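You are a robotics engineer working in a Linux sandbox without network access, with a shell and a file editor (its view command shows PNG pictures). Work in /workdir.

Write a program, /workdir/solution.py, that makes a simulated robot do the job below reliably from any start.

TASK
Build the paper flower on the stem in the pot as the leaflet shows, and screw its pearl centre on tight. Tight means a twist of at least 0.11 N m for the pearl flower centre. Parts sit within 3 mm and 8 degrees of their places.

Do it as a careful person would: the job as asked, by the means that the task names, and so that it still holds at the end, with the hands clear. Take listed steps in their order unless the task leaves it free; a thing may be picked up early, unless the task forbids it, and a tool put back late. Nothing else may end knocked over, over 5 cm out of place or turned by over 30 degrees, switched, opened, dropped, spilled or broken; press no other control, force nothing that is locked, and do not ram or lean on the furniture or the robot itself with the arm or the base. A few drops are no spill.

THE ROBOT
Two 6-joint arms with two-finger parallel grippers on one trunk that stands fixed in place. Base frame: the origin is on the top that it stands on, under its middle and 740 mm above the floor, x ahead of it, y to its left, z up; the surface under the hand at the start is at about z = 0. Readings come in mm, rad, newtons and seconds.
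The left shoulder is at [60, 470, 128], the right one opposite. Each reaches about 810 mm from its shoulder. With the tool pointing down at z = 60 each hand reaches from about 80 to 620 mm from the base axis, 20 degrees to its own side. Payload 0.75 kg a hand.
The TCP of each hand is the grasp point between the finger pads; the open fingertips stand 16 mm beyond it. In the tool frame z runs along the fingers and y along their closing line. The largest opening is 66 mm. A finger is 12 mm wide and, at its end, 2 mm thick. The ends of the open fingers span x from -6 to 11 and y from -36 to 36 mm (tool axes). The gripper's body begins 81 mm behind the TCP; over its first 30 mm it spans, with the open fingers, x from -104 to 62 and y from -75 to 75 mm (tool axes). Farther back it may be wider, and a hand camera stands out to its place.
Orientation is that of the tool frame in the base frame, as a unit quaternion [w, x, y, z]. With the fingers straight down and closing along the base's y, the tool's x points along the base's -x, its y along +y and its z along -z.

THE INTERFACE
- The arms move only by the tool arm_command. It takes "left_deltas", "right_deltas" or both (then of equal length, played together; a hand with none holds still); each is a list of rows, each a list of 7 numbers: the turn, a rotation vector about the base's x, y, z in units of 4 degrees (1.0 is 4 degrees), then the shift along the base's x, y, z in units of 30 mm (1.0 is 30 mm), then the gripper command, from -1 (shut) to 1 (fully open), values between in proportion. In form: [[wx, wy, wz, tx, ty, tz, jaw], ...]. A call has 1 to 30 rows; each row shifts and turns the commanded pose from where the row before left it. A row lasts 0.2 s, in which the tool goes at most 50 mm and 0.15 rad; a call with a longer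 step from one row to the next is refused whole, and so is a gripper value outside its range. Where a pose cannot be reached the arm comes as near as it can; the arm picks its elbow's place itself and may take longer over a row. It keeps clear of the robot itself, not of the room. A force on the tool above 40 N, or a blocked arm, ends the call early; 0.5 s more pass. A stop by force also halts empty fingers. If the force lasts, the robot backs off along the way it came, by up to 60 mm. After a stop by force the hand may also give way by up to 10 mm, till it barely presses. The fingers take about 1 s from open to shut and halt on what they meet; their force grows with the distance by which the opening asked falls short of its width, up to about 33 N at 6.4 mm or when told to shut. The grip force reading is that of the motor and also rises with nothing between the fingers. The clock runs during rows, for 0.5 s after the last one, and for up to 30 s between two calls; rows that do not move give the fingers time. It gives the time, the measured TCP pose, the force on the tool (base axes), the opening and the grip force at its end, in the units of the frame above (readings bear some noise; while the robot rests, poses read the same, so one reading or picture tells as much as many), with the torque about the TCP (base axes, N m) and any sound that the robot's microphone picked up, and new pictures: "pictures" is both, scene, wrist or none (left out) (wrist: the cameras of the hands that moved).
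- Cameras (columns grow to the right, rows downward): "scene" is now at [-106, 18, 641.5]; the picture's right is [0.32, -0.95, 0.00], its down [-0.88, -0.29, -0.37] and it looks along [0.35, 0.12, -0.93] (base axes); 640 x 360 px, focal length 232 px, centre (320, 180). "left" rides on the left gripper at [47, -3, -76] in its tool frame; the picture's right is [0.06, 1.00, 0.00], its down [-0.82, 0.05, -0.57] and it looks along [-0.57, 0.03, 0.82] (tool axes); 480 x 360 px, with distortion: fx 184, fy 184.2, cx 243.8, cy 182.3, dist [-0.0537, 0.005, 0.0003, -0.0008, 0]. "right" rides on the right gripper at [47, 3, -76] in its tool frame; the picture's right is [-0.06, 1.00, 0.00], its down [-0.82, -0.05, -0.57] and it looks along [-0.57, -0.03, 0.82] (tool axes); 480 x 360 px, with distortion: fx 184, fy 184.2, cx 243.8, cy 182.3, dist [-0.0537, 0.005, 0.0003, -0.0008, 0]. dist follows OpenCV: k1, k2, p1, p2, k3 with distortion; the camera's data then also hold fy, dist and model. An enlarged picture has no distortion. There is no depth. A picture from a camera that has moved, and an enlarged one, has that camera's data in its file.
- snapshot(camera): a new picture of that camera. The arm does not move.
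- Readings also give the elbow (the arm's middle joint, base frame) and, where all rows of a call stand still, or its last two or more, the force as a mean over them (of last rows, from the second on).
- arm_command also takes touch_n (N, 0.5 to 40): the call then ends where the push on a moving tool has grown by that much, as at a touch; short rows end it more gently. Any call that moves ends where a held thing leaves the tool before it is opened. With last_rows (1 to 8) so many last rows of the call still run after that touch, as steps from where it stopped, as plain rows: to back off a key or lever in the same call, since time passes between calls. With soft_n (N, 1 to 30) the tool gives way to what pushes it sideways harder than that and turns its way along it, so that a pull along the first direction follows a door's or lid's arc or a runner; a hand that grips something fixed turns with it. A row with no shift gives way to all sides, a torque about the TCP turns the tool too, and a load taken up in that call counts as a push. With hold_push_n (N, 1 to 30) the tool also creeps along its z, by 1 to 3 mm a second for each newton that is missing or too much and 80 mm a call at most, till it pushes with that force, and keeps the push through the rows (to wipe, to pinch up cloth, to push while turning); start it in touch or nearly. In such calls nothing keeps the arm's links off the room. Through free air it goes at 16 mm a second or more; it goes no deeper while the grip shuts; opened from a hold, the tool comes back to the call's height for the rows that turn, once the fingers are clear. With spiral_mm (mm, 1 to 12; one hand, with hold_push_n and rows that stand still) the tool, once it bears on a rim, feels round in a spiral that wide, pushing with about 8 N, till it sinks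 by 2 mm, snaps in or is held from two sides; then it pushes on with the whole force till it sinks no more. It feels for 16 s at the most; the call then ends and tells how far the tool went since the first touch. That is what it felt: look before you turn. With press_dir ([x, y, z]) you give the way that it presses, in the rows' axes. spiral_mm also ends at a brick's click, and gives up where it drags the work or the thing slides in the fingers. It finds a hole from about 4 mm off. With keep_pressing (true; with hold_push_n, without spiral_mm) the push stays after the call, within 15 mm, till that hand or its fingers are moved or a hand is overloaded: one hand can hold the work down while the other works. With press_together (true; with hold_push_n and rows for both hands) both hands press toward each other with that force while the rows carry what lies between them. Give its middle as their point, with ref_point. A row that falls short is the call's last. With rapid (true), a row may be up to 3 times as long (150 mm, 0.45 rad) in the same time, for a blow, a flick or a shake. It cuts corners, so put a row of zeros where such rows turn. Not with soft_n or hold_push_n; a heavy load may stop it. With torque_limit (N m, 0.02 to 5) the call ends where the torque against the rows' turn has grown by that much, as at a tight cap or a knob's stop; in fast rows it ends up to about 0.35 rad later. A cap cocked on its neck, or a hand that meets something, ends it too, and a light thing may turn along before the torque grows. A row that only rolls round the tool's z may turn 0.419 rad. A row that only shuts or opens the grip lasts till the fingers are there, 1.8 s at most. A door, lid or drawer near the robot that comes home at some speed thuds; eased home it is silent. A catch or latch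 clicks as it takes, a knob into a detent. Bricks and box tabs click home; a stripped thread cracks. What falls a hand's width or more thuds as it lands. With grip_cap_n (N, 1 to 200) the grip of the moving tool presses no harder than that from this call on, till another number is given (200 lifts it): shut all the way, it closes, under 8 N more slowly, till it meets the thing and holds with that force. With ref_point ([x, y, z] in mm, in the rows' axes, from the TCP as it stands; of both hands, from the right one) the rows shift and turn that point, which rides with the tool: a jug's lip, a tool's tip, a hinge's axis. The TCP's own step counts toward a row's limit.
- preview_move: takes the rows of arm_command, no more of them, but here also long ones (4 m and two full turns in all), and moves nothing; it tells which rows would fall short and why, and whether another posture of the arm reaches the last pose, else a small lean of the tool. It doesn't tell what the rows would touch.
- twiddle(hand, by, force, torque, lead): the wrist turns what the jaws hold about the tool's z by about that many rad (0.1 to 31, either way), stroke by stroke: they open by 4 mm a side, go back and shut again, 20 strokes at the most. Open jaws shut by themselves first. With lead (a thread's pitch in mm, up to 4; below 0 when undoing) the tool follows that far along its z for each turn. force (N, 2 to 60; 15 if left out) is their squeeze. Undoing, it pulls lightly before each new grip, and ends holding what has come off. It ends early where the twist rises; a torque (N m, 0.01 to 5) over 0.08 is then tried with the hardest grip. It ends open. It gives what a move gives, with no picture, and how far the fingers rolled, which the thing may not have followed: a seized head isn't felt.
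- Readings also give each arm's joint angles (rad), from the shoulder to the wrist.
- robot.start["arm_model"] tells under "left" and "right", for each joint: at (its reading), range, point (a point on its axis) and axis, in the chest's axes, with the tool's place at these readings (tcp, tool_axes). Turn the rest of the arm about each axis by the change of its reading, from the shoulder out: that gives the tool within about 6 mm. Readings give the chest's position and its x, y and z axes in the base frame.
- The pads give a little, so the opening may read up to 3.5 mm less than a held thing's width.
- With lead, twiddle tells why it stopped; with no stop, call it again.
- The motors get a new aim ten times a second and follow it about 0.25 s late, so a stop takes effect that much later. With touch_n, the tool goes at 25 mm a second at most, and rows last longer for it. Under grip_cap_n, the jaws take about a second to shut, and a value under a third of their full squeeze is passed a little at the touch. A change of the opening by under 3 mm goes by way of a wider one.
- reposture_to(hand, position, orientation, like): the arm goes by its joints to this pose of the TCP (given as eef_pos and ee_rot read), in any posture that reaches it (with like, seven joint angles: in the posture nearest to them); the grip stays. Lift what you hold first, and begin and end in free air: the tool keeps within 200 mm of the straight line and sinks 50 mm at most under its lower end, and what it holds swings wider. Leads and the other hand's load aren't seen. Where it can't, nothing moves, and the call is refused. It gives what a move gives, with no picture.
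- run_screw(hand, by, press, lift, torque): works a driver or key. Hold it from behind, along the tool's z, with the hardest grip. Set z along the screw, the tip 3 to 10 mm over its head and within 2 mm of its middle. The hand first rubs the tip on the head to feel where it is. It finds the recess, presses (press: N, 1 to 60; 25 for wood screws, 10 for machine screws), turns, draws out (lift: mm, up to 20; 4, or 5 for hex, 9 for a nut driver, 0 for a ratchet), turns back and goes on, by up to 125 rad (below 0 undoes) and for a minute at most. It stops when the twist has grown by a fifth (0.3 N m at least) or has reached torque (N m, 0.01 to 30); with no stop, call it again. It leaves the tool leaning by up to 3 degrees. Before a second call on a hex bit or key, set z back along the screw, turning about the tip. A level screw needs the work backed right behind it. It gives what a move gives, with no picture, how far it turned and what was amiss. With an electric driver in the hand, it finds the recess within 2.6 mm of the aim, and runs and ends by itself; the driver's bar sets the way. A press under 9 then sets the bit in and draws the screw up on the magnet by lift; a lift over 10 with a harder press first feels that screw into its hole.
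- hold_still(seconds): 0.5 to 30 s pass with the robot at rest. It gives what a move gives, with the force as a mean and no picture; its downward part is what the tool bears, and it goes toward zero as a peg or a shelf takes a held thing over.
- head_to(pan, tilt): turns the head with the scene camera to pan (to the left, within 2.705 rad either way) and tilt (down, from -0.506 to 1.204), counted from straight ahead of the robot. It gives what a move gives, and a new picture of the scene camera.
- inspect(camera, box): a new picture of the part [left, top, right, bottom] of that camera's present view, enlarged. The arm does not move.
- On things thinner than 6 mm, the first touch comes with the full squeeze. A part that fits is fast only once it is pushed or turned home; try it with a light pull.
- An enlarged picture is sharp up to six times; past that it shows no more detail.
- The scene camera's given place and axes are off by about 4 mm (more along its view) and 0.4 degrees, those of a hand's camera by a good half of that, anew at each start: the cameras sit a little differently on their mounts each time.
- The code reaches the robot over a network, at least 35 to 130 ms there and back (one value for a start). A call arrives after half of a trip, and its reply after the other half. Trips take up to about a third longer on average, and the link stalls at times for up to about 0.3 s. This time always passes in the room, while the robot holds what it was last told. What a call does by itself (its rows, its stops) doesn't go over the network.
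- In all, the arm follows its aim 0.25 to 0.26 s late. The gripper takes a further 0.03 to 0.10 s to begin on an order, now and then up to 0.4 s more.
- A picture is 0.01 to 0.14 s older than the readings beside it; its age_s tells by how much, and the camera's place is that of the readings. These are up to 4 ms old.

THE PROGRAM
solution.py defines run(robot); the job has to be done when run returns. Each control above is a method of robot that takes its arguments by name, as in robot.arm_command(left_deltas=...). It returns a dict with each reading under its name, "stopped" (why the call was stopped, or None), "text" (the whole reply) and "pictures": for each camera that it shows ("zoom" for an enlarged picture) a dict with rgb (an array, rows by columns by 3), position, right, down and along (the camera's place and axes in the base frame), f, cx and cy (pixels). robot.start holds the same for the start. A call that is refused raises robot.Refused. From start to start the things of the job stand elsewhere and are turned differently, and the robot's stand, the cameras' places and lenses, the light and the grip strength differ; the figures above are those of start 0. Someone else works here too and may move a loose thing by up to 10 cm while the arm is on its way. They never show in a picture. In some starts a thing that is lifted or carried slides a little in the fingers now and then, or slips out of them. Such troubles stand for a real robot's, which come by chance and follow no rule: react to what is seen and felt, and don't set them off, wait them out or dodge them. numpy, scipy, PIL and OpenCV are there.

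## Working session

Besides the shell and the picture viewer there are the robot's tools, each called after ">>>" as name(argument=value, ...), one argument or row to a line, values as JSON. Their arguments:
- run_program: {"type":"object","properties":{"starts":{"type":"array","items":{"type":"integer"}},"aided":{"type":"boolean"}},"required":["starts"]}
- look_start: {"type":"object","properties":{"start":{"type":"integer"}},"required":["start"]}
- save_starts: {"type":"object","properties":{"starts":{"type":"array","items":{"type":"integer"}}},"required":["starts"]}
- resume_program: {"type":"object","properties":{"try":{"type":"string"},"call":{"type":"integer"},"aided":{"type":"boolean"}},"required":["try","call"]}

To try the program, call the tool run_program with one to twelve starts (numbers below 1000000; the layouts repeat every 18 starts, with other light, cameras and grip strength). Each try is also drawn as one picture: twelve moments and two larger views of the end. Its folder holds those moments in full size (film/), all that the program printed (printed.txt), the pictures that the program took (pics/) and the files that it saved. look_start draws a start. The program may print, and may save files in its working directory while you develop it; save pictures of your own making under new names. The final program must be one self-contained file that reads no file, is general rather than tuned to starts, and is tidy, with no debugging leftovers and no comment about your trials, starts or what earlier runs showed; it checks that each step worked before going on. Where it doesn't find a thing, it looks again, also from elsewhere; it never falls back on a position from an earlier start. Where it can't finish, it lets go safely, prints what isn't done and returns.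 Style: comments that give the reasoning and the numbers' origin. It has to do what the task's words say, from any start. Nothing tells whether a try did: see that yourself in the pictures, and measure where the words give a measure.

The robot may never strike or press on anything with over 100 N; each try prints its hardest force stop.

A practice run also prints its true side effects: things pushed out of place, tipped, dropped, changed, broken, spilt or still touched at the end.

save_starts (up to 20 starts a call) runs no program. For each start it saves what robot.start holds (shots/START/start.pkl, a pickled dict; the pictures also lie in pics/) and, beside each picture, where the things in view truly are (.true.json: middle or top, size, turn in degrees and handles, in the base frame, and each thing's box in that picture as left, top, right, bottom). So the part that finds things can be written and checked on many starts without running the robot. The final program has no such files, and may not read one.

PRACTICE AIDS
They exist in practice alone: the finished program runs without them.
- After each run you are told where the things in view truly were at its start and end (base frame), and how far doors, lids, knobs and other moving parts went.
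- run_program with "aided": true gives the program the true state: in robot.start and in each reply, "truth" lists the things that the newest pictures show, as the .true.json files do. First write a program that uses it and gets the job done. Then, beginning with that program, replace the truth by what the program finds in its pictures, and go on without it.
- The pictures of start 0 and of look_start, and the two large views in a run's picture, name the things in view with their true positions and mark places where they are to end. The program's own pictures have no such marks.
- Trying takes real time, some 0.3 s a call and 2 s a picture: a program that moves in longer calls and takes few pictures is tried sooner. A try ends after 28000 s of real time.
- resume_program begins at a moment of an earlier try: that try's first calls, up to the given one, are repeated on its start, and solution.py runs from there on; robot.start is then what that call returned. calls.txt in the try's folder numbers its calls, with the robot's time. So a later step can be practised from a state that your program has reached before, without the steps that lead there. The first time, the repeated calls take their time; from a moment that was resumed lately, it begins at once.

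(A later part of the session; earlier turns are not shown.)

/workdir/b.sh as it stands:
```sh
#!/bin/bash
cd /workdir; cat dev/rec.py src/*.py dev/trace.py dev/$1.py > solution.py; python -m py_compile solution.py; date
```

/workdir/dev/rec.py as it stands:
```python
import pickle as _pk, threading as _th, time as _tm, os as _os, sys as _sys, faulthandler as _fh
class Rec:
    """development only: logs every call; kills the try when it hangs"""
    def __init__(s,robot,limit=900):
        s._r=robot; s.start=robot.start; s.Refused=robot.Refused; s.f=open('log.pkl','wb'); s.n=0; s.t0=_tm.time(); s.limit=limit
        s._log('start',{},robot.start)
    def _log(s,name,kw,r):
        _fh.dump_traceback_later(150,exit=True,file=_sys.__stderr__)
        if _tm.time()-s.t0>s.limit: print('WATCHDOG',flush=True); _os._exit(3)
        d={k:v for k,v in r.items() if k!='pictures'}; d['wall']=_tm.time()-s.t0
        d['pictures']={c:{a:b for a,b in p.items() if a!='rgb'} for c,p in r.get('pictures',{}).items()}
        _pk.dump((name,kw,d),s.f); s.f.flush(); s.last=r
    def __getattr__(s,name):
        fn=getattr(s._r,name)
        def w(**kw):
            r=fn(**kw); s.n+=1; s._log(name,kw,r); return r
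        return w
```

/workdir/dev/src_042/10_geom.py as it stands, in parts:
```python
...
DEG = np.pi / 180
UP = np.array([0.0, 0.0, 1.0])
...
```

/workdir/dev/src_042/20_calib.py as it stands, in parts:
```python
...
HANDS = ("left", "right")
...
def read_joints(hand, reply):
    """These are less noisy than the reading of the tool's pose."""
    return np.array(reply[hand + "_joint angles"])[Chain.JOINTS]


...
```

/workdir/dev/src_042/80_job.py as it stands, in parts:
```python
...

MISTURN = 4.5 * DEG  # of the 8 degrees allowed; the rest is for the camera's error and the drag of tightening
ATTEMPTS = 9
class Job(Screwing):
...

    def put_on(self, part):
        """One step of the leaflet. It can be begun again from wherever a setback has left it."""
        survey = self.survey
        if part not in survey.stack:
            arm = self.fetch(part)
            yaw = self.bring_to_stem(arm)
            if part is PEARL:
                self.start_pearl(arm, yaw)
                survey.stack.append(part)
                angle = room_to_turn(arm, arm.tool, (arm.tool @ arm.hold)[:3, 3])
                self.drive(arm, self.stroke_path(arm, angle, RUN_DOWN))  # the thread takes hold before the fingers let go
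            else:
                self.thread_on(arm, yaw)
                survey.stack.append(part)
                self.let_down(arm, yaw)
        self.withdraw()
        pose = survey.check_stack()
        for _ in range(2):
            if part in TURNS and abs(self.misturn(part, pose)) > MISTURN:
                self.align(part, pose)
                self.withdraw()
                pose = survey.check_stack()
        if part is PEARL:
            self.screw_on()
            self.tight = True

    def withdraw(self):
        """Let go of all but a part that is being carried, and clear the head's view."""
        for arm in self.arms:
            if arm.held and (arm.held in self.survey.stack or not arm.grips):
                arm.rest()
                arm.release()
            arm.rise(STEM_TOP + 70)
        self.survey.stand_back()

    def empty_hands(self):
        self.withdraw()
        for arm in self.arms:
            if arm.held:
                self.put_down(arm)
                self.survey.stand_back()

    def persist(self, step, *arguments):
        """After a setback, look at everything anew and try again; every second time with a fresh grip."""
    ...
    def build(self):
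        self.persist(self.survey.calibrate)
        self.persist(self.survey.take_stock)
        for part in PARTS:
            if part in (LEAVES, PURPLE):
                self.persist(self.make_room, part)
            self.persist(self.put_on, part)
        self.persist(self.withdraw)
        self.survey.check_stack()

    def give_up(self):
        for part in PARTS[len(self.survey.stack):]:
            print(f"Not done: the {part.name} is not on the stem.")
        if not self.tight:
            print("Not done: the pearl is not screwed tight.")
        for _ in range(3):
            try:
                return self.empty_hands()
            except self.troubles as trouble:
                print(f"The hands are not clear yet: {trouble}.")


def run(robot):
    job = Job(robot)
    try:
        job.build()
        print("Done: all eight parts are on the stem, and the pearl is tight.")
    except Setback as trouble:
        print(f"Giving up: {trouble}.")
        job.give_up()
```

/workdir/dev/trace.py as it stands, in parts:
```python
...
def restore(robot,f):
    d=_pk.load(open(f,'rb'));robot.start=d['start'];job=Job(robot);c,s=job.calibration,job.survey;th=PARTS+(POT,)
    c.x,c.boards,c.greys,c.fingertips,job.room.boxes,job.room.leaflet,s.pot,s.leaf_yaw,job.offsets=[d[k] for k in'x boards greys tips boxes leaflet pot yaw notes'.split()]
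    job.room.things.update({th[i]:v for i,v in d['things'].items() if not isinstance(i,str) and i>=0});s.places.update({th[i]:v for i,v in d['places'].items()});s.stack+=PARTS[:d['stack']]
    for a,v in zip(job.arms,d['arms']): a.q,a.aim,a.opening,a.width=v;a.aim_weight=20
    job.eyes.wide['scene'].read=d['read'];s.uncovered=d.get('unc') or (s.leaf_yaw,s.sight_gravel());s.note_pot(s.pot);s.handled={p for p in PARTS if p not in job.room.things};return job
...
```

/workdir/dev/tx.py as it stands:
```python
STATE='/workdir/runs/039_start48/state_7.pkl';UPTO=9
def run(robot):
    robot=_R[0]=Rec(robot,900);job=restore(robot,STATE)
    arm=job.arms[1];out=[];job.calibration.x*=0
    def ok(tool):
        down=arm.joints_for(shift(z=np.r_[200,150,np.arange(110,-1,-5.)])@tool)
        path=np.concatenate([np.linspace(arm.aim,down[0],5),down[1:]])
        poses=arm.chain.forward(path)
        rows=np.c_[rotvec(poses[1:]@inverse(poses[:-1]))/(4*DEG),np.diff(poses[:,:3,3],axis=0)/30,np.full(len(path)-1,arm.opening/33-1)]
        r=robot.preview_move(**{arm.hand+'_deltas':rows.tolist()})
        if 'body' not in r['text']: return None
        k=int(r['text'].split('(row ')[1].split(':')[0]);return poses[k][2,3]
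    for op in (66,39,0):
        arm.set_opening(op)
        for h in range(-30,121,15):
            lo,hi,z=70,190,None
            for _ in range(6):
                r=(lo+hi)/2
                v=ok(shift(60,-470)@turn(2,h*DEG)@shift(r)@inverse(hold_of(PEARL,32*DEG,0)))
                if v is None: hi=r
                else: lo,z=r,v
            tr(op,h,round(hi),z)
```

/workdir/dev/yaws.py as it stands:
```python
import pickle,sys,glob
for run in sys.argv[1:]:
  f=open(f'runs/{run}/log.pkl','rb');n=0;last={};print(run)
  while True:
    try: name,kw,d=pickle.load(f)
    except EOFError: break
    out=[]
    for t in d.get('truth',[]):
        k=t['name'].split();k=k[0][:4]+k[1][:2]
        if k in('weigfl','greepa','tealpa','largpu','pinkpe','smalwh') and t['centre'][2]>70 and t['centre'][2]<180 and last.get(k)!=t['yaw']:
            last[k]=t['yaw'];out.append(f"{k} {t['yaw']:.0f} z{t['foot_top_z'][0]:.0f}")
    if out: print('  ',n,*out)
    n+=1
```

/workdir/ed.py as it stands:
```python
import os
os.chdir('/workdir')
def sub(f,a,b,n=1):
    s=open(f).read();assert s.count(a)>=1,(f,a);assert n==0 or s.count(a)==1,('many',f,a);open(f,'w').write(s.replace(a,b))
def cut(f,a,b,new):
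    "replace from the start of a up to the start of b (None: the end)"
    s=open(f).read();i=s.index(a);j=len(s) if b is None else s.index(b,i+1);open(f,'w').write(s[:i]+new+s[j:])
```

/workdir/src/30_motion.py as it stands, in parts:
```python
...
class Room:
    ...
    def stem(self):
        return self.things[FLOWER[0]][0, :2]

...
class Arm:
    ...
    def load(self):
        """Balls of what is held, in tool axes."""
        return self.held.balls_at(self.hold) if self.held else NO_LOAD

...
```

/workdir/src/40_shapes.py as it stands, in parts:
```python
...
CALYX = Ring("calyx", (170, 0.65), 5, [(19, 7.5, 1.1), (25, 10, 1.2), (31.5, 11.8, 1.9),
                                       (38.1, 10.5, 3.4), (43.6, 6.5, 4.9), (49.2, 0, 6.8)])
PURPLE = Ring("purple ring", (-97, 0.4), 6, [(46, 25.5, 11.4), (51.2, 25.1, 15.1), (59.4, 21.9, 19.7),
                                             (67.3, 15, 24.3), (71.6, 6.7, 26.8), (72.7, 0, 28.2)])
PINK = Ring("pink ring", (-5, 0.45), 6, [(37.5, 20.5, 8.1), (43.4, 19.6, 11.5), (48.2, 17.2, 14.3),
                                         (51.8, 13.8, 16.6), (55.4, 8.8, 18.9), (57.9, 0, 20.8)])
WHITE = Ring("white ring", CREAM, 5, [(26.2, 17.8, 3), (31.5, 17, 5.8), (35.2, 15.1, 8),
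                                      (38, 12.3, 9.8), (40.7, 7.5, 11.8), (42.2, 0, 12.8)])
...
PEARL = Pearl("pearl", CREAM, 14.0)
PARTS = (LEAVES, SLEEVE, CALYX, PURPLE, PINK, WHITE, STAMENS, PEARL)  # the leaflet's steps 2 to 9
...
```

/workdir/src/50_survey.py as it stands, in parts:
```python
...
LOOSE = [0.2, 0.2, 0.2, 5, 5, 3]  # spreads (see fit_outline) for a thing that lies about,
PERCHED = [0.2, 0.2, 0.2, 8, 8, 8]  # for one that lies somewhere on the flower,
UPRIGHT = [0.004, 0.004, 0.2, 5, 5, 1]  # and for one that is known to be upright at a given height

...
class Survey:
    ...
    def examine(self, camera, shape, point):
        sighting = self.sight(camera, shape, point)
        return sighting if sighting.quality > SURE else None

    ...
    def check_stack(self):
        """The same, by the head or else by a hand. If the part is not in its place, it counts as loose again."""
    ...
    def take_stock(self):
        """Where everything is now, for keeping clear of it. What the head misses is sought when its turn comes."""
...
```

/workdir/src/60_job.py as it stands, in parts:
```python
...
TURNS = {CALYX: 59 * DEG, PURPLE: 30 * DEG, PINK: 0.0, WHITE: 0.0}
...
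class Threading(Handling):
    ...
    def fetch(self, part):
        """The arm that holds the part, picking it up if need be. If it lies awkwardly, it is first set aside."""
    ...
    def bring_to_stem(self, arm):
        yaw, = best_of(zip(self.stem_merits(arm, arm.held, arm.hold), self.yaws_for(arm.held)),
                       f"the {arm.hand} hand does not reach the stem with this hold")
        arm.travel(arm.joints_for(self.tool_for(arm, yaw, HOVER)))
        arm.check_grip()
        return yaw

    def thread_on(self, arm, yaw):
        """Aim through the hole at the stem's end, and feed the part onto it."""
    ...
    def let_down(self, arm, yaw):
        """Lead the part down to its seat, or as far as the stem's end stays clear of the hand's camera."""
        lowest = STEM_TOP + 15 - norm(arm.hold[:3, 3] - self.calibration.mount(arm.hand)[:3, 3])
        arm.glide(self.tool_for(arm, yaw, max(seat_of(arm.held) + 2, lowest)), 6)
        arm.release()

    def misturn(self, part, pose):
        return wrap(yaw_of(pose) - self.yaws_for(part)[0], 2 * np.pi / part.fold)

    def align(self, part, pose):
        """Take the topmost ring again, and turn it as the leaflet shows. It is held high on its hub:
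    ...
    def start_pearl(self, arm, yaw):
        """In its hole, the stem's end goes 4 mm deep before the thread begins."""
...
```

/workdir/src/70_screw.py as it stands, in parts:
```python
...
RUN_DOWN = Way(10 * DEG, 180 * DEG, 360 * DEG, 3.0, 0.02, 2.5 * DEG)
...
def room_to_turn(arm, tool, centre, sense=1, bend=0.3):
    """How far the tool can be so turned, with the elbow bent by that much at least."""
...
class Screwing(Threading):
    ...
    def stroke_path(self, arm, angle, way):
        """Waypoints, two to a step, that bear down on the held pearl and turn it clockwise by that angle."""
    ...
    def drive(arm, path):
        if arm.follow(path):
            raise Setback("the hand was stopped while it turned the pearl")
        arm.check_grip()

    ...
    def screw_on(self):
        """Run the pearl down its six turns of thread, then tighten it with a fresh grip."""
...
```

```bash
cd /workdir && cat > rr.sh <<'EOF'
#!/bin/bash
# rr.sh RUNDIR:STATE:UPTO ... : one build for several resumed tries (chosen by the clock)
cd /workdir; echo "TABLE={}" > dev/tx.py
for a in "$@"; do IFS=: read d s u <<< "$a"; l=$(grep "STATE $s call" runs/$d/trace.txt | tail -1); echo $d $l; c=$(echo $l | sed 's/^\[[0-9]* \([0-9]*\)s.*/\1/'); echo "TABLE[$c]=('/workdir/runs/$d/state_$s.pkl',${u:-9})" >> dev/tx.py; done
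cat dev/${DEV:-res2}.py >> dev/tx.py; ./b.sh tx
EOF
chmod +x rr.sh; cat > dev/res2.py <<'EOF'
def run(robot):
    STATE,UPTO=TABLE[min(TABLE,key=lambda c:abs(c-robot.start['clock']))];print(STATE,robot.start['clock'])
    robot=_R[0]=Rec(robot,2500);job=restore(robot,STATE)
    global ATTEMPTS;ATTEMPTS=5
    job.survey.take_stock()
    try:
        for part in PARTS[min(len(job.survey.stack),7):UPTO]: job.persist(job.put_on,part)
        job.withdraw()
    except Setback as e: print('GAVE UP',e);job.give_up()
EOF
./rr.sh 042_start47:d11:2 042_start40:d11:2 042_start46:d01:1 042_start48:d41:5 039_start48:7:9; grep -n "SETB\|STATE" runs/039_start45/trace.txt | head -12
```

```text
042_start47 [163 0s] STATE d11 call 163
042_start40 [153 0s] STATE d11 call 153
042_start46 [87 0s] STATE d01 call 87
042_start48 [477 0s] STATE d41 call 477
039_start48 [366 0s] STATE 7 call 366
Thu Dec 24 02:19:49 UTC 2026
13:[60 0s] STATE 0 call 60
43:[102 0s] STATE 1 call 102
73:[151 0s] STATE 2 call 151
107:[189 0s] STATE 3 call 189
142:[227 0s] STATE 4 call 227
177:[271 0s] STATE 5 call 271
192:[282 417s] SETBACK the right arm was stopped: stopped in row 30 (right hand): the held thing left the tool; the commanded pose is now the measured one
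214:[330 0s] SETBACK no hand can take the white ring as it lies
240:[392 0s] SETBACK the white ring is nowhere to be seen
269:[450 0s] SETBACK the white ring is nowhere to be seen
301:[514 0s] SETBACK the white ring is not where it was
330:[575 0s] SETBACK the white ring is nowhere to be seen
```

```bash
cd /workdir && cat > rr.sh <<'EOF'
#!/bin/bash
# rr.sh RUNDIR:STATE:UPTO ... : one build for several resumed tries (chosen by the joint angles)
cd /workdir; echo "TABLE=[]" > dev/tx.py
for a in "$@"; do IFS=: read d s u <<< "$a"; echo $d $(grep "STATE $s call" runs/$d/trace.txt | tail -1); echo "TABLE.append(('/workdir/runs/$d/state_$s.pkl',${u:-9}))" >> dev/tx.py; done
cat dev/${DEV:-res2}.py >> dev/tx.py; ./b.sh tx
EOF
cat > dev/res2.py <<'EOF'
def run(robot):
    r=robot.hold_still(seconds=0.5);q=np.array([read_joints(h,r) for h in HANDS])
    ds=[abs(q-[a[0] for a in _pk.load(open(f,'rb'))['arms']]).sum() for f,_ in TABLE]
    STATE,UPTO=TABLE[int(np.argmin(ds))];print(STATE,np.array(ds)*1000)
    robot=_R[0]=Rec(robot,2500);job=restore(robot,STATE)
    global ATTEMPTS;ATTEMPTS=5
    job.survey.take_stock()
    try:
        for part in PARTS[min(len(job.survey.stack),7):UPTO]: job.persist(job.put_on,part)
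        job.withdraw()
    except Setback as e: print('GAVE UP',e);job.give_up()
EOF
./rr.sh 042_start47:d11:2 042_start40:d11:2 042_start46:d01:1 042_start48:d41:5 039_start48:7:9; cat dev/rec.py
```

```text
042_start47 [163 0s] STATE d11 call 163
042_start40 [153 0s] STATE d11 call 153
042_start46 [87 0s] STATE d01 call 87
042_start48 [477 0s] STATE d41 call 477
039_start48 [366 0s] STATE 7 call 366
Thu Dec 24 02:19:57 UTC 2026
import pickle as _pk, threading as _th, time as _tm, os as _os, sys as _sys, faulthandler as _fh
class Rec:
    """development only: logs every call; kills the try when it hangs"""
    def __init__(s,robot,limit=900):
        s._r=robot; s.start=robot.start; s.Refused=robot.Refused; s.f=open('log.pkl','wb'); s.n=0; s.t0=_tm.time(); s.limit=limit
        s._log('start',{},robot.start)
    def _log(s,name,kw,r):
        _fh.dump_traceback_later(150,exit=True,file=_sys.__stderr__)
        if _tm.time()-s.t0>s.limit: print('WATCHDOG',flush=True); _os._exit(3)
        d={k:v for k,v in r.items() if k!='pictures'}; d['wall']=_tm.time()-s.t0
        d['pictures']={c:{a:b for a,b in p.items() if a!='rgb'} for c,p in r.get('pictures',{}).items()}
        _pk.dump((name,kw,d),s.f); s.f.flush(); s.last=r
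    def __getattr__(s,name):
        fn=getattr(s._r,name)
        def w(**kw):
            r=fn(**kw); s.n+=1; s._log(name,kw,r); return r
        return w
```

>>> resume_program(
  try="042_start47",
  call=163,
  aided=true,
)

```text
start 47: the program ran to its end; ended at 297 s after 60 calls; force stops 0; side effects: none; picture: runs/043_start47/film.png
truly, at the start (base frame, mm): weighted flower pot middle [249.0, -2.0, 99.0], turned 177.0 degrees; green paper leaf pair middle [166.0, -134.0, 17.0], turned -17.0 degrees; green stem sleeve middle [334.0, 295.0, 29.0], turned -116.0 degrees; teal paper calyx middle [34.0, -316.0, 6.0], turned -76.0 degrees; large purple petal ring middle [456.0, 331.0, 21.0], turned 126.0 degrees; pink petal ring middle [195.0, 338.0, 18.0], turned -98.0 degrees; small white petal ring middle [432.0, -1.0, 7.0], turned -55.0 degrees; yellow stamen ring middle [308.0, 371.0, 12.0], turned -165.0 degrees; pearl flower centre middle [91.0, -4.0, 12.0], turned 126.0 degrees; leaf board middle [291.0, -271.0, 3.0], turned -104.0 degrees; petal board middle [314.0, 274.0, 3.0], turned -91.0 degrees; orange t-shirt middle [297.0, 537.0, 40.0], its own corners (two of the hem, then the upper outer ends) [[378.0, 556.0, 11.0], [298.0, 570.0, 6.0], [224.0, 604.0, 6.0], [329.0, 459.0, 11.0]], the middle of its top edge [217.0, 499.0, 16.0], 19% lying open; t-shirt tray middle [383.0, 543.0, 23.0], turned -90.0 degrees; blue t-shirt middle [467.0, 549.0, 34.0], its own corners (two of the hem, then the upper outer ends) [[514.0, 572.0, 6.0], [501.0, 512.0, 5.0], [480.0, 470.0, 5.0], [436.0, 579.0, 5.0]], the middle of its top edge [480.0, 493.0, 33.0], 19% lying open
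truly, at the end (base frame, mm): weighted flower pot middle [327.0, 60.0, 99.0], turned -179.0 degrees; green paper leaf pair middle [326.0, 60.0, 82.0], turned 132.0 degrees; green stem sleeve middle [327.0, 60.0, 105.0], turned 19.0 degrees; teal paper calyx middle [34.0, -316.0, 6.0], turned -76.0 degrees; large purple petal ring middle [456.0, 331.0, 21.0], turned 126.0 degrees; pink petal ring middle [195.0, 338.0, 18.0], turned -98.0 degrees; small white petal ring middle [432.0, -1.0, 7.0], turned -55.0 degrees; yellow stamen ring middle [308.0, 371.0, 12.0], turned -165.0 degrees; pearl flower centre middle [91.0, -4.0, 12.0], turned 126.0 degrees; orange t-shirt middle [297.0, 537.0, 40.0], its own corners (two of the hem, then the upper outer ends) [[378.0, 556.0, 11.0], [298.0, 570.0, 6.0], [224.0, 604.0, 6.0], [329.0, 459.0, 11.0]], the middle of its top edge [217.0, 499.0, 16.0], 19% lying open; t-shirt tray middle [383.0, 543.0, 23.0], turned -90.0 degrees; blue t-shirt middle [467.0, 549.0, 34.0], its own corners (two of the hem, then the upper outer ends) [[514.0, 572.0, 6.0], [501.0, 512.0, 5.0], [480.0, 470.0, 5.0], [436.0, 579.0, 5.0]], the middle of its top edge [480.0, 493.0, 33.0], 19% lying open; leaf board middle [291.0, -271.0, 3.0], turned -104.0 degrees; petal board middle [314.0, 274.0, 3.0], turned -91.0 degrees
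/workdir/runs/042_start47/state_d11.pkl [ 36.  71.  49. 109.  45.]
```

>>> resume_program(
  try="042_start40",
  call=153,
  aided=true,
)

```text
start 40: the program ran to its end; ended at 423 s after 157 calls; force stops 0; side effects: none; picture: runs/044_start40/film.png
truly, at the start (base frame, mm): weighted flower pot middle [266.0, -14.0, 99.0], turned -176.0 degrees; green paper leaf pair middle [427.0, -214.0, 18.0], turned 65.0 degrees; green stem sleeve middle [398.0, -23.0, 23.0], turned -47.0 degrees; teal paper calyx middle [151.0, -312.0, 8.0], turned 91.0 degrees; large purple petal ring middle [406.0, 331.0, 21.0], turned 92.0 degrees; pink petal ring middle [245.0, 330.0, 18.0], turned -88.0 degrees; small white petal ring middle [304.0, -293.0, 13.0], turned 156.0 degrees; yellow stamen ring middle [203.0, 215.0, 11.0], turned -26.0 degrees; pearl flower centre middle [137.0, -19.0, 12.0], turned 3.0 degrees; leaf board middle [324.0, -263.0, 3.0], turned -89.0 degrees; petal board middle [349.0, 264.0, 3.0], turned -88.0 degrees; flower leaflet middle [623.0, -27.0, 133.0], turned -93.0 degrees
truly, at the end (base frame, mm): weighted flower pot middle [266.0, -14.0, 99.0], turned -176.0 degrees; green paper leaf pair middle [265.0, -15.0, 82.0], turned -179.0 degrees; green stem sleeve middle [265.0, -14.0, 105.0], turned -94.0 degrees; teal paper calyx middle [151.0, -312.0, 8.0], turned 90.0 degrees; large purple petal ring middle [406.0, 331.0, 21.0], turned 92.0 degrees; pink petal ring middle [245.0, 330.0, 18.0], turned -88.0 degrees; small white petal ring middle [305.0, -293.0, 13.0], turned 157.0 degrees; yellow stamen ring middle [203.0, 215.0, 11.0], turned -26.0 degrees; pearl flower centre middle [137.0, -19.0,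 12.0], turned 3.0 degrees; orange t-shirt middle [297.0, 537.0, 40.0], its own corners (two of the hem, then the upper outer ends) [[378.0, 556.0, 11.0], [298.0, 570.0, 6.0], [224.0, 604.0, 6.0], [329.0, 459.0, 11.0]], the middle of its top edge [217.0, 499.0, 16.0], 19% lying open; t-shirt tray middle [383.0, 543.0, 23.0], turned -90.0 degrees; blue t-shirt middle [467.0, 549.0, 34.0], its own corners (two of the hem, then the upper outer ends) [[514.0, 572.0, 6.0], [501.0, 512.0, 5.0], [480.0, 470.0, 5.0], [436.0, 579.0, 5.0]], the middle of its top edge [480.0, 493.0, 33.0], 19% lying open; leaf board middle [324.0, -263.0, 3.0], turned -89.0 degrees; petal board middle [349.0, 264.0, 3.0], turned -88.0 degrees
/workdir/runs/042_start40/state_d11.pkl [ 72.  31.  99. 103.  45.]
Setback: the sleeve is not where it was.
```

>>> resume_program(
  try="042_start46",
  call=87,
  aided=true,
)

```text
start 46: the program ran to its end; ended at 204 s after 104 calls; force stops 0; side effects: none; picture: runs/045_start46/film.png
truly, at the start (base frame, mm): weighted flower pot middle [284.0, -74.0, 99.0], turned -90.0 degrees; green paper leaf pair middle [470.0, -262.0, 18.0], turned -92.0 degrees; green stem sleeve middle [255.0, 116.0, 29.0], turned -98.0 degrees; teal paper calyx middle [108.0, -185.0, 6.0], turned 53.0 degrees; large purple petal ring middle [422.0, 120.0, 21.0], turned -102.0 degrees; pink petal ring middle [245.0, 258.0, 18.0], turned -39.0 degrees; small white petal ring middle [277.0, -242.0, 13.0], turned 65.0 degrees; yellow stamen ring middle [108.0, -73.0, 6.0], turned -116.0 degrees; pearl flower centre middle [408.0, -107.0, 12.0], turned -122.0 degrees; petal board middle [343.0, 165.0, 3.0], turned -90.0 degrees; leaf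 board middle [330.0, -352.0, 3.0], turned -92.0 degrees; flower leaflet middle [626.0, -112.0, 133.0], turned -88.0 degrees; orange t-shirt middle [297.0, 437.0, 40.0], its own corners (two of the hem, then the upper outer ends) [[378.0, 456.0, 11.0], [298.0, 470.0, 6.0], [224.0, 504.0, 6.0], [329.0, 359.0, 11.0]], the middle of its top edge [217.0, 399.0, 16.0], 19% lying open; t-shirt tray middle [383.0, 443.0, 23.0], turned -90.0 degrees; blue t-shirt middle [467.0, 449.0, 34.0], its own corners (two of the hem, then the upper outer ends) [[514.0, 472.0, 6.0], [501.0, 412.0, 5.0], [480.0, 370.0, 5.0], [436.0, 479.0, 5.0]], the middle of its top edge [480.0, 393.0, 33.0], 19% lying open
truly, at the end (base frame, mm): weighted flower pot middle [284.0, -74.0, 99.0], turned -90.0 degrees; green paper leaf pair middle [303.0, -99.0, 82.0], turned -177.0 degrees; green stem sleeve middle [255.0, 116.0, 29.0], turned -98.0 degrees; teal paper calyx middle [108.0, -185.0, 6.0], turned 53.0 degrees; large purple petal ring middle [422.0, 120.0, 21.0], turned -102.0 degrees; pink petal ring middle [245.0, 258.0, 18.0], turned -39.0 degrees; small white petal ring middle [279.0, -242.0, 13.0], turned 65.0 degrees; yellow stamen ring middle [108.0, -73.0, 6.0], turned -116.0 degrees; pearl flower centre middle [408.0, -107.0, 12.0], turned -122.0 degrees; orange t-shirt middle [297.0, 437.0, 40.0], its own corners (two of the hem, then the upper outer ends) [[378.0, 456.0, 11.0], [298.0, 470.0, 6.0], [224.0, 504.0, 6.0], [329.0, 359.0, 11.0]], the middle of its top edge [217.0, 399.0, 16.0], 19% lying open; t-shirt tray middle [383.0, 443.0, 23.0], turned -90.0 degrees; leaf board middle [331.0, -352.0, 3.0], turned -92.0 degrees; blue t-shirt middle [467.0, 449.0, 34.0],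 its own corners (two of the hem, then the upper outer ends) [[514.0, 472.0, 6.0], [501.0, 412.0, 5.0], [480.0, 370.0, 5.0], [436.0, 479.0, 5.0]], the middle of its top edge [480.0, 393.0, 33.0], 19% lying open; petal board middle [343.0, 165.0, 3.0], turned -90.0 degrees
/workdir/runs/042_start46/state_d01.pkl [ 67. 106.  30. 110.  76.]
Setback: no hand can take the leaf pair as it lies.
Setback: no hand can take the leaf pair as it lies.
Setback: no hand can take the leaf pair as it lies.
Setback: no hand can take the leaf pair as it lies.
Setback: no hand can take the leaf pair as it lies.
GAVE UP 5 attempts have failed
Not done: the leaf pair is not on the stem.
Not done: the sleeve is not on the stem.
Not done: the calyx is not on the stem.
Not done: the purple ring is not on the stem.
Not done: the pink ring is not on the stem.
Not done: the white ring is not on the stem.
Not done: the stamen ring is not on the stem.
Not done: the pearl is not on the stem.
Not done: the pearl is not screwed tight.
```

```bash
cd /workdir && grep -n "leaf pair" runs/045_start46/trace.txt | head -12 | cut -c1-170; echo; grep -n "sleeve" runs/044_start40/trace.txt | cut -c1-170 | head -40
```

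```text
3:[5 0s]   rec scene leaf pair q0.15 [ 501.8 -248.2    9.7] ax[  1.5 -10.9] tilt 11.1 yaw 34.1 o003
4:[10 0s]   rec scene leaf pair q0.82 [ 332.1 -103.2   26.8] ax[-7.1  2.2] tilt 7.5 yaw 4.5 o004
5:[11 0s]   rec scene leaf pair q0.90 [309.4 -97.7  57.8] ax[-1.2  0.9] tilt 1.5 yaw 3.7 o005
6:[11 0s]   rec scene leaf pair q0.90 [305.5 -96.7  63.2] ax[-0.3  0.5] tilt 0.6 yaw 3.6 o006
18:[21 0s]   rec scene leaf pair q0.83 [ 333.2 -103.4   25.4] ax[-7.4  2.1] tilt 7.8 yaw 4.5 o017
19:[22 0s]   rec scene leaf pair q0.90 [309.1 -97.6  58.2] ax[-1.1  0.9] tilt 1.5 yaw 3.7 o018
20:[22 0s]   rec scene leaf pair q0.90 [305.4 -96.6  63.3] ax[-0.2  0.6] tilt 0.6 yaw 3.6 o019
22:[22 0s] SETBACK no hand can take the leaf pair as it lies
25:[26 0s]   rec scene leaf pair q0.81 [ 333.  -103.3   25.7] ax[-7.5  1.9] tilt 7.8 yaw 4.6 o022
26:[27 0s]   rec scene leaf pair q0.90 [309.2 -97.6  58.1] ax[-1.1  0.9] tilt 1.4 yaw 3.7 o023
27:[27 0s]   rec scene leaf pair q0.90 [305.7 -96.7  62.9] ax[-0.3  0.5] tilt 0.6 yaw 3.6 o024
38:[41 0s]   rec scene leaf pair q0.82 [ 332.8 -103.3   26. ] ax[-7.5  1.9] tilt 7.7 yaw 4.6 o035

4:[6 0s]   rec scene sleeve q0.17 [386.3 -45.3  11.3] ax[-3.4 57.2] tilt 89.2 yaw 4.1 o004
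5:[11 0s]   rec scene sleeve q0.46 [409.   -0.8   1.9] ax[-5.8 15.1] tilt 16.4 yaw 46.3 o005
6:[12 0s]   rec scene sleeve q0.46 [410.7   0.6   3.7] ax[-10.4  13.1] tilt 17.0 yaw -13.9 o006
7:[13 0s]   rec scene sleeve q0.27 [365.4 -45.2  17.2] ax[15.7 53.6] tilt 103.0 yaw -11.5 o007
8:[14 0s]   rec scene sleeve q0.39 [268.1 -19.7  83.3] ax[-28.6  -0.6] tilt 29.9 yaw -4.2 o008
9:[14 0s]   rec scene sleeve q0.43 [246.1 -20.2 101.6] ax[-18.4   1. ] tilt 18.8 yaw 6.6 o009
17:[21 0s]   rec scene sleeve q0.19 [386.4 -36.6  14.9] ax[25.  49.2] tilt 105.7 yaw -25.9 o016
18:[22 0s]   rec scene sleeve q0.46 [409.3  -0.6   2.4] ax[-6.5 15. ] tilt 16.6 yaw 16.0 o017
19:[23 0s]   rec scene sleeve q0.45 [411.    0.6   3.6] ax[-10.8  13.2] tilt 17.3 yaw -14.0 o018
20:[24 0s]   rec scene sleeve q0.30 [367.7 -45.8  17.8] ax[ 8.5 55.1] tilt 103.4 yaw 11.1 o019
21:[25 0s]   rec scene sleeve q0.41 [254.1 -20.6  90.8] ax[-19.6   1. ] tilt 20.0 yaw 14.0 o020
22:[25 0s]   rec scene sleeve q0.43 [249.2 -20.3  94.9] ax[-17.1   0.8] tilt 17.4 yaw 7.0 o021
23:[28 0s]   rec right sleeve q1.00 [393.9  -1.4   5.2] ax[52.7 22.4] tilt 90.2 yaw -8.7 o022
25:[28 0s] choose_grip pick sleeve right [35.  0. 11.] lean -90.0 side 0.0 spin 36.0
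26:[30 0s]   rec right sleeve q0.99 [435.7  12.2   8.1] ax[-52.8 -22.2] tilt 90.6 yaw -125.4 o023
27:[30 0s]   fit 2 right sleeve q0.87 [435.8  11.9  11.6] ax[-53.  -21.7] tilt 91.8 yaw -115.5 o024
29:[33 0s]   rec right sleeve q0.97 [435.3  12.1   9.3] ax[-52.9 -22. ] tilt 91.9 yaw -126.1 o025
30:[33 0s]   fit 3 right sleeve q0.93 [435.8  12.2  10.5] ax[-52.9 -22. ] tilt 91.0 yaw -114.6 o026
42:[60 0s]   rec scene sleeve q1.00 [ 432.9 -372.5    9.3] ax[50.8 26.4] tilt 92.5 yaw -5.5 o027
43:[61 0s]   rec scene sleeve q0.39 [266.  -19.6  86.8] ax[-28.6  -0.6] tilt 30.0 yaw -5.7 o028
44:[61 0s]   rec scene sleeve q0.45 [228.1 -20.5 105.7] ax[-1.9  1.6] tilt 2.5 yaw 5.0 o029
46:[61 0s] choose_grip pick sleeve right [30.1  0.  26.9] lean -60.0 side 0.0 spin -36.0
47:[63 0s]   rec right sleeve q0.00 [ 436.5 -371.3    9.3] ax[50.8 26.4] tilt 92.5 yaw -5.5 o030
48:[63 0s]   fit 2 right sleeve q0.45 [ 431.  -370.    12.8] ax[51.8 23.8] tilt 95.7 yaw -1.2 o031
49:[63 0s] SETBACK the sleeve is not where it was
53:[71 0s]   rec scene sleeve q0.17 [ 419.2 -362.9    6.5] ax[22.5  5.4] tilt 23.8 yaw -4.9 o035
54:[76 0s]   rec scene sleeve q0.87 [ 444.1 -319.8   13.5] ax[-11.   56.2] tilt 89.0 yaw 2.2 o036
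55:[77 0s]   rec scene sleeve q0.41 [266.9 -19.7  85.2] ax[-28.5  -0.6] tilt 29.9 yaw -6.0 o037
56:[77 0s]   rec scene sleeve q0.42 [243.7 -20.  103.3] ax[-17.1   0.8] tilt 17.4 yaw 10.6 o038
63:[84 0s]   rec scene sleeve q0.87 [ 444.2 -319.9   13.4] ax[-11.   56.2] tilt 89.1 yaw 2.1 o045
64:[85 0s]   rec scene sleeve q0.41 [268.1 -19.7  83. ] ax[-28.3  -0.7] tilt 29.6 yaw 3.1 o046
65:[85 0s]   rec scene sleeve q0.44 [249.6 -20.3  95.2] ax[-17.8   0.8] tilt 18.1 yaw 4.3 o047
67:[85 0s] choose_grip pick sleeve right [30.1  0.  26.9] lean -60.0 side 0.0 spin -96.0
68:[87 0s]   rec right sleeve q1.00 [ 441.7 -317.9   15. ] ax[-10.6  56.3] tilt 90.0 yaw 0.9 o048
69:[87 0s]   fit 2 right sleeve q0.91 [ 441.7 -317.8   15. ] ax[-10.7  56.3] tilt 89.1 yaw -4.0 o049
71:[90 0s]   rec right sleeve q1.00 [ 441.5 -318.2   15.5] ax[-10.5  56.3] tilt 90.6 yaw 1.3 o050
72:[90 0s]   fit 3 right sleeve q0.94 [ 441.5 -318.    15.5] ax[-10.7  56.3] tilt 89.3 yaw -3.8 o051
83:[110 0s]   rec scene sleeve q0.92 [ 407.2 -362.1    7.3] ax[-1.3  0.9] tilt 1.6 yaw -18.0 o052
84:[111 0s]   rec scene sleeve q0.40 [267.1 -19.7  84.5] ax[-28.3  -0.6] tilt 29.6 yaw -1.6 o053
85:[111 0s]   rec scene sleeve q0.41 [250.4 -20.5  94.3] ax[-17.8   1. ] tilt 18.1 yaw 5.4 o054
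```

```bash
cd /workdir && cat > e_.py <<'EOF'
from ed import *
sub('src/50_survey.py','''PERCHED = [0.2, 0.2, 0.2, 8, 8, 8]  # for one that lies somewhere on the flower,
UPRIGHT = [0.004, 0.004, 0.2, 5, 5, 1]  # and for one that is known to be upright at a given height''','''PERCHED = [0.2, 0.2, 0.2, 8, 8, 0.5]  # for one that lies at a given height,
UPRIGHT = [0.004, 0.004, 0.2, 5, 5, 1]  # and for one that is also known to be upright''')
EOF
./py e_.py; ./rr.sh 042_start46:d01:1 042_start48:d41:5 039_start48:7:9
```

```text
042_start46 [87 0s] STATE d01 call 87
042_start48 [477 0s] STATE d41 call 477
039_start48 [366 0s] STATE 7 call 366
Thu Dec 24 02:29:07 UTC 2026
```

>>> resume_program(
  try="042_start46",
  call=87,
  aided=true,
)

```text
start 46: the program ran to its end; ended at 199 s after 68 calls; force stops 0; side effects: none; picture: runs/046_start46/film.png
truly, at the start (base frame, mm): weighted flower pot middle [284.0, -74.0, 99.0], turned -90.0 degrees; green paper leaf pair middle [470.0, -262.0, 18.0], turned -92.0 degrees; green stem sleeve middle [255.0, 116.0, 29.0], turned -98.0 degrees; teal paper calyx middle [108.0, -185.0, 6.0], turned 53.0 degrees; large purple petal ring middle [422.0, 120.0, 21.0], turned -102.0 degrees; pink petal ring middle [245.0, 258.0, 18.0], turned -39.0 degrees; small white petal ring middle [277.0, -242.0, 13.0], turned 65.0 degrees; yellow stamen ring middle [108.0, -73.0, 6.0], turned -116.0 degrees; pearl flower centre middle [408.0, -107.0, 12.0], turned -122.0 degrees; petal board middle [343.0, 165.0, 3.0], turned -90.0 degrees; leaf board middle [330.0, -352.0, 3.0], turned -92.0 degrees; flower leaflet middle [626.0, -112.0, 133.0], turned -88.0 degrees; orange t-shirt middle [297.0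, 437.0, 40.0], its own corners (two of the hem, then the upper outer ends) [[378.0, 456.0, 11.0], [298.0, 470.0, 6.0], [224.0, 504.0, 6.0], [329.0, 359.0, 11.0]], the middle of its top edge [217.0, 399.0, 16.0], 19% lying open; t-shirt tray middle [383.0, 443.0, 23.0], turned -90.0 degrees; blue t-shirt middle [467.0, 449.0, 34.0], its own corners (two of the hem, then the upper outer ends) [[514.0, 472.0, 6.0], [501.0, 412.0, 5.0], [480.0, 370.0, 5.0], [436.0, 479.0, 5.0]], the middle of its top edge [480.0, 393.0, 33.0], 19% lying open
truly, at the end (base frame, mm): weighted flower pot middle [284.0, -74.0, 99.0], turned -90.0 degrees; green paper leaf pair middle [284.0, -74.0, 82.0], turned 144.0 degrees; green stem sleeve middle [255.0, 116.0, 29.0], turned -98.0 degrees; teal paper calyx middle [108.0, -185.0, 6.0], turned 53.0 degrees; large purple petal ring middle [422.0, 120.0, 21.0], turned -102.0 degrees; pink petal ring middle [245.0, 258.0, 18.0], turned -39.0 degrees; small white petal ring middle [279.0, -242.0, 13.0], turned 65.0 degrees; yellow stamen ring middle [108.0, -73.0, 6.0], turned -116.0 degrees; pearl flower centre middle [408.0, -107.0, 12.0], turned -122.0 degrees; orange t-shirt middle [297.0, 437.0, 40.0], its own corners (two of the hem, then the upper outer ends) [[378.0, 456.0, 11.0], [298.0, 470.0, 6.0], [224.0, 504.0, 6.0], [329.0, 359.0, 11.0]], the middle of its top edge [217.0, 399.0, 16.0], 19% lying open; t-shirt tray middle [383.0, 443.0, 23.0], turned -90.0 degrees; leaf board middle [331.0, -352.0, 3.0], turned -92.0 degrees; blue t-shirt middle [467.0, 449.0, 34.0], its own corners (two of the hem, then the upper outer ends) [[514.0, 472.0, 6.0], [501.0, 412.0, 5.0], [480.0, 370.0, 5.0], [436.0, 479.0, 5.0]], the middle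 of its top edge [480.0, 393.0, 33.0], 19% lying open; petal board middle [343.0, 165.0, 3.0], turned -90.0 degrees
/workdir/runs/042_start46/state_d01.pkl [ 30. 110.  76.]
```

>>> resume_program(
  try="042_start48",
  call=477,
  aided=true,
)

```text
start 48: the program ran to its end; ended at 683 s after 61 calls; force stops 0; side effects: none; picture: runs/047_start48/film.png
truly, at the start (base frame, mm): weighted flower pot middle [266.0, 9.0, 99.0], turned -91.0 degrees; green paper leaf pair middle [416.0, -126.0, 18.0], turned 27.0 degrees; green stem sleeve middle [274.0, 352.0, 29.0], turned -162.0 degrees; teal paper calyx middle [391.0, -366.0, 12.0], turned 32.0 degrees; large purple petal ring middle [366.0, 170.0, 21.0], turned -92.0 degrees; pink petal ring middle [111.0, 240.0, 12.0], turned 166.0 degrees; small white petal ring middle [105.0, -133.0, 7.0], turned 119.0 degrees; yellow stamen ring middle [90.0, 130.0, 6.0], turned -158.0 degrees; pearl flower centre middle [125.0, -364.0, 12.0], turned 15.0 degrees; leaf board middle [350.0, -244.0, 3.0], turned -87.0 degrees; petal board middle [352.0, 260.0, 3.0], turned -92.0 degrees; flower leaflet middle [625.0, -2.0, 133.0], turned -91.0 degrees
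truly, at the end (base frame, mm): weighted flower pot middle [271.0, 40.0, 99.0], turned -90.0 degrees; green paper leaf pair middle [270.0, 41.0, 82.0], turned 58.0 degrees; green stem sleeve middle [271.0, 40.0, 104.0], turned 177.0 degrees; teal paper calyx middle [273.0, 44.0, 133.0], turned 63.0 degrees; large purple petal ring middle [271.0, 40.0, 154.0], turned -90.0 degrees; pink petal ring middle [272.0, 40.0, 162.0], turned -2.0 degrees; small white petal ring middle [105.0, -133.0, 7.0], turned 119.0 degrees; yellow stamen ring middle [90.0, 130.0, 6.0], turned -158.0 degrees; pearl flower centre middle [125.0, -364.0, 12.0], turned 15.0 degrees; orange t-shirt middle [297.0, 537.0, 40.0], its own corners (two of the hem, then the upper outer ends) [[378.0, 556.0, 11.0], [298.0, 570.0, 6.0], [224.0, 604.0, 6.0], [329.0, 459.0, 11.0]], the middle of its top edge [217.0, 499.0, 16.0], 19% lying open; t-shirt tray middle [383.0, 543.0, 23.0], turned -90.0 degrees; blue t-shirt middle [467.0, 549.0, 34.0], its own corners (two of the hem, then the upper outer ends) [[514.0, 572.0, 6.0], [501.0, 512.0, 5.0], [480.0, 470.0, 5.0], [436.0, 579.0, 5.0]], the middle of its top edge [480.0, 493.0, 33.0], 19% lying open; petal board middle [352.0, 260.0, 3.0], turned -92.0 degrees; leaf board middle [350.0, -244.0, 3.0], turned -87.0 degrees
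/workdir/runs/042_start48/state_d41.pkl [85. 37. 71.]
```

>>> resume_program(
  try="039_start48",
  call=366,
  aided=true,
)

```text
start 48: the program ran to its end; ended at 928 s after 343 calls; force stops 0; side effects: none; picture: runs/048_start48/film.png
truly, at the start (base frame, mm): weighted flower pot middle [266.0, 9.0, 99.0], turned -91.0 degrees; green paper leaf pair middle [416.0, -126.0, 18.0], turned 27.0 degrees; green stem sleeve middle [274.0, 352.0, 29.0], turned -162.0 degrees; teal paper calyx middle [391.0, -366.0, 12.0], turned 32.0 degrees; large purple petal ring middle [366.0, 170.0, 21.0], turned -92.0 degrees; pink petal ring middle [111.0, 240.0, 12.0], turned 166.0 degrees; small white petal ring middle [105.0, -133.0, 7.0], turned 119.0 degrees; yellow stamen ring middle [90.0, 130.0, 6.0], turned -158.0 degrees; pearl flower centre middle [125.0, -364.0, 12.0], turned 15.0 degrees; leaf board middle [350.0, -244.0, 3.0], turned -87.0 degrees; petal board middle [352.0, 260.0, 3.0], turned -92.0 degrees; flower leaflet middle [625.0, -2.0, 133.0], turned -91.0 degrees
truly, at the end (base frame, mm): weighted flower pot middle [265.0, 10.0, 99.0], turned -94.0 degrees; green paper leaf pair middle [265.0, 11.0, 82.0], turned 10.0 degrees; large purple petal ring middle [264.0, 10.0, 154.0], turned 43.0 degrees; pink petal ring middle [265.0, 10.0, 162.0], turned 73.0 degrees; small white petal ring middle [262.0, 8.0, 170.0], turned -131.0 degrees; yellow stamen ring middle [265.0, 10.0, 181.0], turned -159.0 degrees; pearl flower centre middle [265.0, 10.0, 199.0], turned -112.0 degrees; orange t-shirt middle [297.0, 537.0, 40.0], its own corners (two of the hem, then the upper outer ends) [[378.0, 556.0, 11.0],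 [298.0, 570.0, 6.0], [224.0, 604.0, 6.0], [329.0, 459.0, 11.0]], the middle of its top edge [217.0, 499.0, 16.0], 19% lying open; t-shirt tray middle [383.0, 543.0, 23.0], turned -90.0 degrees; blue t-shirt middle [467.0, 549.0, 34.0], its own corners (two of the hem, then the upper outer ends) [[514.0, 572.0, 6.0], [501.0, 512.0, 5.0], [480.0, 470.0, 5.0], [436.0, 579.0, 5.0]], the middle of its top edge [480.0, 493.0, 33.0], 19% lying open; petal board middle [352.0, 260.0, 3.0], turned -92.0 degrees; leaf board middle [350.0, -244.0, 3.0], turned -87.0 degrees
/workdir/runs/039_start48/state_7.pkl [56. 90. 24.]
```

```bash
cd /workdir && grep -n "misturn\|SETB\|STATE\|DROP\|pot_turn\|sight_petals" runs/042_start48/trace.txt | cut -c1-150 | head -50; ./py dev/yaws.py 042_start48 | tail -30
```

```text
13:[61 0s] STATE 0 call 61
30:[78 129s] DROP leaf pair 0.08 [ 396.6 -110.9  209. ] pot [267.    8.1  -0. ]
33:[83 0s] STATE d01 call 83
34:[83 0s] SETBACK dropped on purpose
75:[136 0s] STATE 1 call 136
91:[149 221s] DROP sleeve 0.48 [294.1 146.  214. ] pot [267.    8.1  -0. ]
94:[154 0s] STATE d11 call 154
95:[154 0s] SETBACK dropped on purpose
136:[211 0s] STATE 2 call 211
153:[236 327s] DROP calyx 0.49 [ 389.6 -183.1  212.3] pot [267.    8.1  -0. ]
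156:[241 0s] STATE d21 call 241
157:[241 0s] SETBACK dropped on purpose
185:[278 0s] sight_petals [ 0.5  0.3 20.8] lean 25.9 side -0.4 spin -58.6
200:[301 0s] misturn calyx -0.8
201:[301 0s] misturn calyx -0.8
202:[301 0s] STATE 3 call 301
219:[331 432s] DROP purple ring 0.44 [321.4 103.3 235.6] pot [267.    8.1  -0. ]
222:[336 0s] STATE d31 call 336
223:[336 0s] SETBACK dropped on purpose
250:[378 0s] sight_petals [-1.8  0.3 23.5] lean 24.9 side 1.3 spin -29.8
253:[382 0s] SETBACK the stem does not show through the purple ring
281:[430 0s] sight_petals [ 0.3  0.1 19.9] lean 24.9 side 1.4 spin -36.1
295:[453 0s]   pot_turn 0.0 guess 0.5
297:[454 0s] misturn purple ring 1.6
298:[454 0s] misturn purple ring 1.6
299:[454 0s] STATE 4 call 454
316:[472 607s] DROP pink ring 0.66 [204.9  64.6 235.9] pot [271.9  39.2  -0. ]
319:[477 0s] STATE d41 call 477
320:[477 0s] SETBACK dropped on purpose
324:[482 0s]   pot_turn 0.0 guess 0.5
345:[504 638s] SETBACK no clear way for the right arm
346:[504 638s] SETBACK no clear way for the right arm
347:[504 638s] SETBACK no clear way for the right arm
348:[504 638s] SETBACK 4 attempts have failed
349:[504 638s] SETBACK no clear way for the right arm
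350:[504 638s] SETBACK no clear way for the right arm
351:[504 638s] SETBACK no clear way for the right arm
042_start48
   0 weigfl -91 z0
   127 greepa 49 z107
   292 tealpa 35 z130
   294 tealpa 34 z127
   330 greepa 58 z70 tealpa 40 z127
   373 weigfl -90 z0 tealpa 63 z127
   394 largpu -119 z28
   445 largpu -92 z141
   447 largpu -91 z139
   471 largpu -90 z139
```

```bash
cd /workdir && cat > e_.py <<'EOF'
from ed import *
f='src/80_job.py'
cut(f,'    def put_on(','    def withdraw(','''    def square_up(self):
        """See that the topmost part is in its place. A ring that is turned wrongly is turned right."""
        part = self.survey.stack[-1]
        for last_look in (False, False, True):
            self.withdraw()
            pose = self.survey.check_stack()
            if last_look or part not in TURNS or abs(self.misturn(part, pose)) < MISTURN:
                break
            self.empty_hands()
            self.align(part, pose)

    def put_on(self, part):
        """One step of the leaflet. It can be begun again from wherever a setback has left it."""
        survey = self.survey
        for missing in PARTS[len(survey.stack):PARTS.index(part)]:
            self.put_on(missing)
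        if part not in survey.stack:
            if part in survey.handled and CALYX in survey.stack:
                self.fetch(part)
                self.square_up()  # a dropped part may brush the flower as it falls, and as it is lifted again
            arm = self.fetch(part)
            yaw = self.bring_to_stem(arm)
            if part is PEARL:
                self.start_pearl(arm, yaw)
                survey.stack.append(part)
                angle = room_to_turn(arm, arm.tool, (arm.tool @ arm.hold)[:3, 3])
                self.drive(arm, self.stroke_path(arm, angle, RUN_DOWN))  # the thread takes hold before the fingers let go
            else:
                self.thread_on(arm, yaw)
                survey.stack.append(part)
                self.let_down(arm, yaw)
        self.square_up()
        if part is PEARL:
            self.screw_on()
            self.tight = True

''')
cut(f,'        self.persist(self.withdraw)\n',None,'''        self.persist(self.withdraw)

    def flaws(self):
        """A last look at the finished flower: tightening drags the rings round a little. The calyx is hidden by now."""
        self.survey.check_stack()
        for ring in (PURPLE, PINK, WHITE):
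            sighting = self.survey.examine("scene", ring, self.survey.pot)
            if sighting and abs(self.misturn(ring, sighting.pose)) > ALLOWED_TURN:
                yield f"the {ring.name} is turned by {self.misturn(ring, sighting.pose) / DEG:.0f} degrees"

    def give_up(self):
        for part in PARTS[len(self.survey.stack):]:
            print(f"Not done: the {part.name} is not on the stem.")
        if not self.tight:
            print("Not done: the pearl is not screwed tight.")
        for _ in range(3):
            try:
                return self.empty_hands()
            except self.troubles as trouble:
                print(f"The hands are not clear yet: {trouble}.")


def run(robot):
    job = Job(robot)
    try:
        job.build()
        flaws = "; ".join(job.flaws())
        print(f"Not done: {flaws}." if flaws else "Done: all eight parts are on the stem, and the pearl is tight.")
    except job.troubles as trouble:
        print(f"Giving up: {trouble}.")
        job.give_up()
''')
sub(f,'''MISTURN = 4.5 * DEG  # of the 8 degrees allowed; the rest is for the camera's error and the drag of tightening''','''ALLOWED_TURN = 8 * DEG
MISTURN = 4.5 * DEG  # more is corrected; the rest of what is allowed is for the camera's error and the drag of tightening''')
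EOF
./py e_.py; ./b.sh full
```

```text
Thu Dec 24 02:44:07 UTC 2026
```

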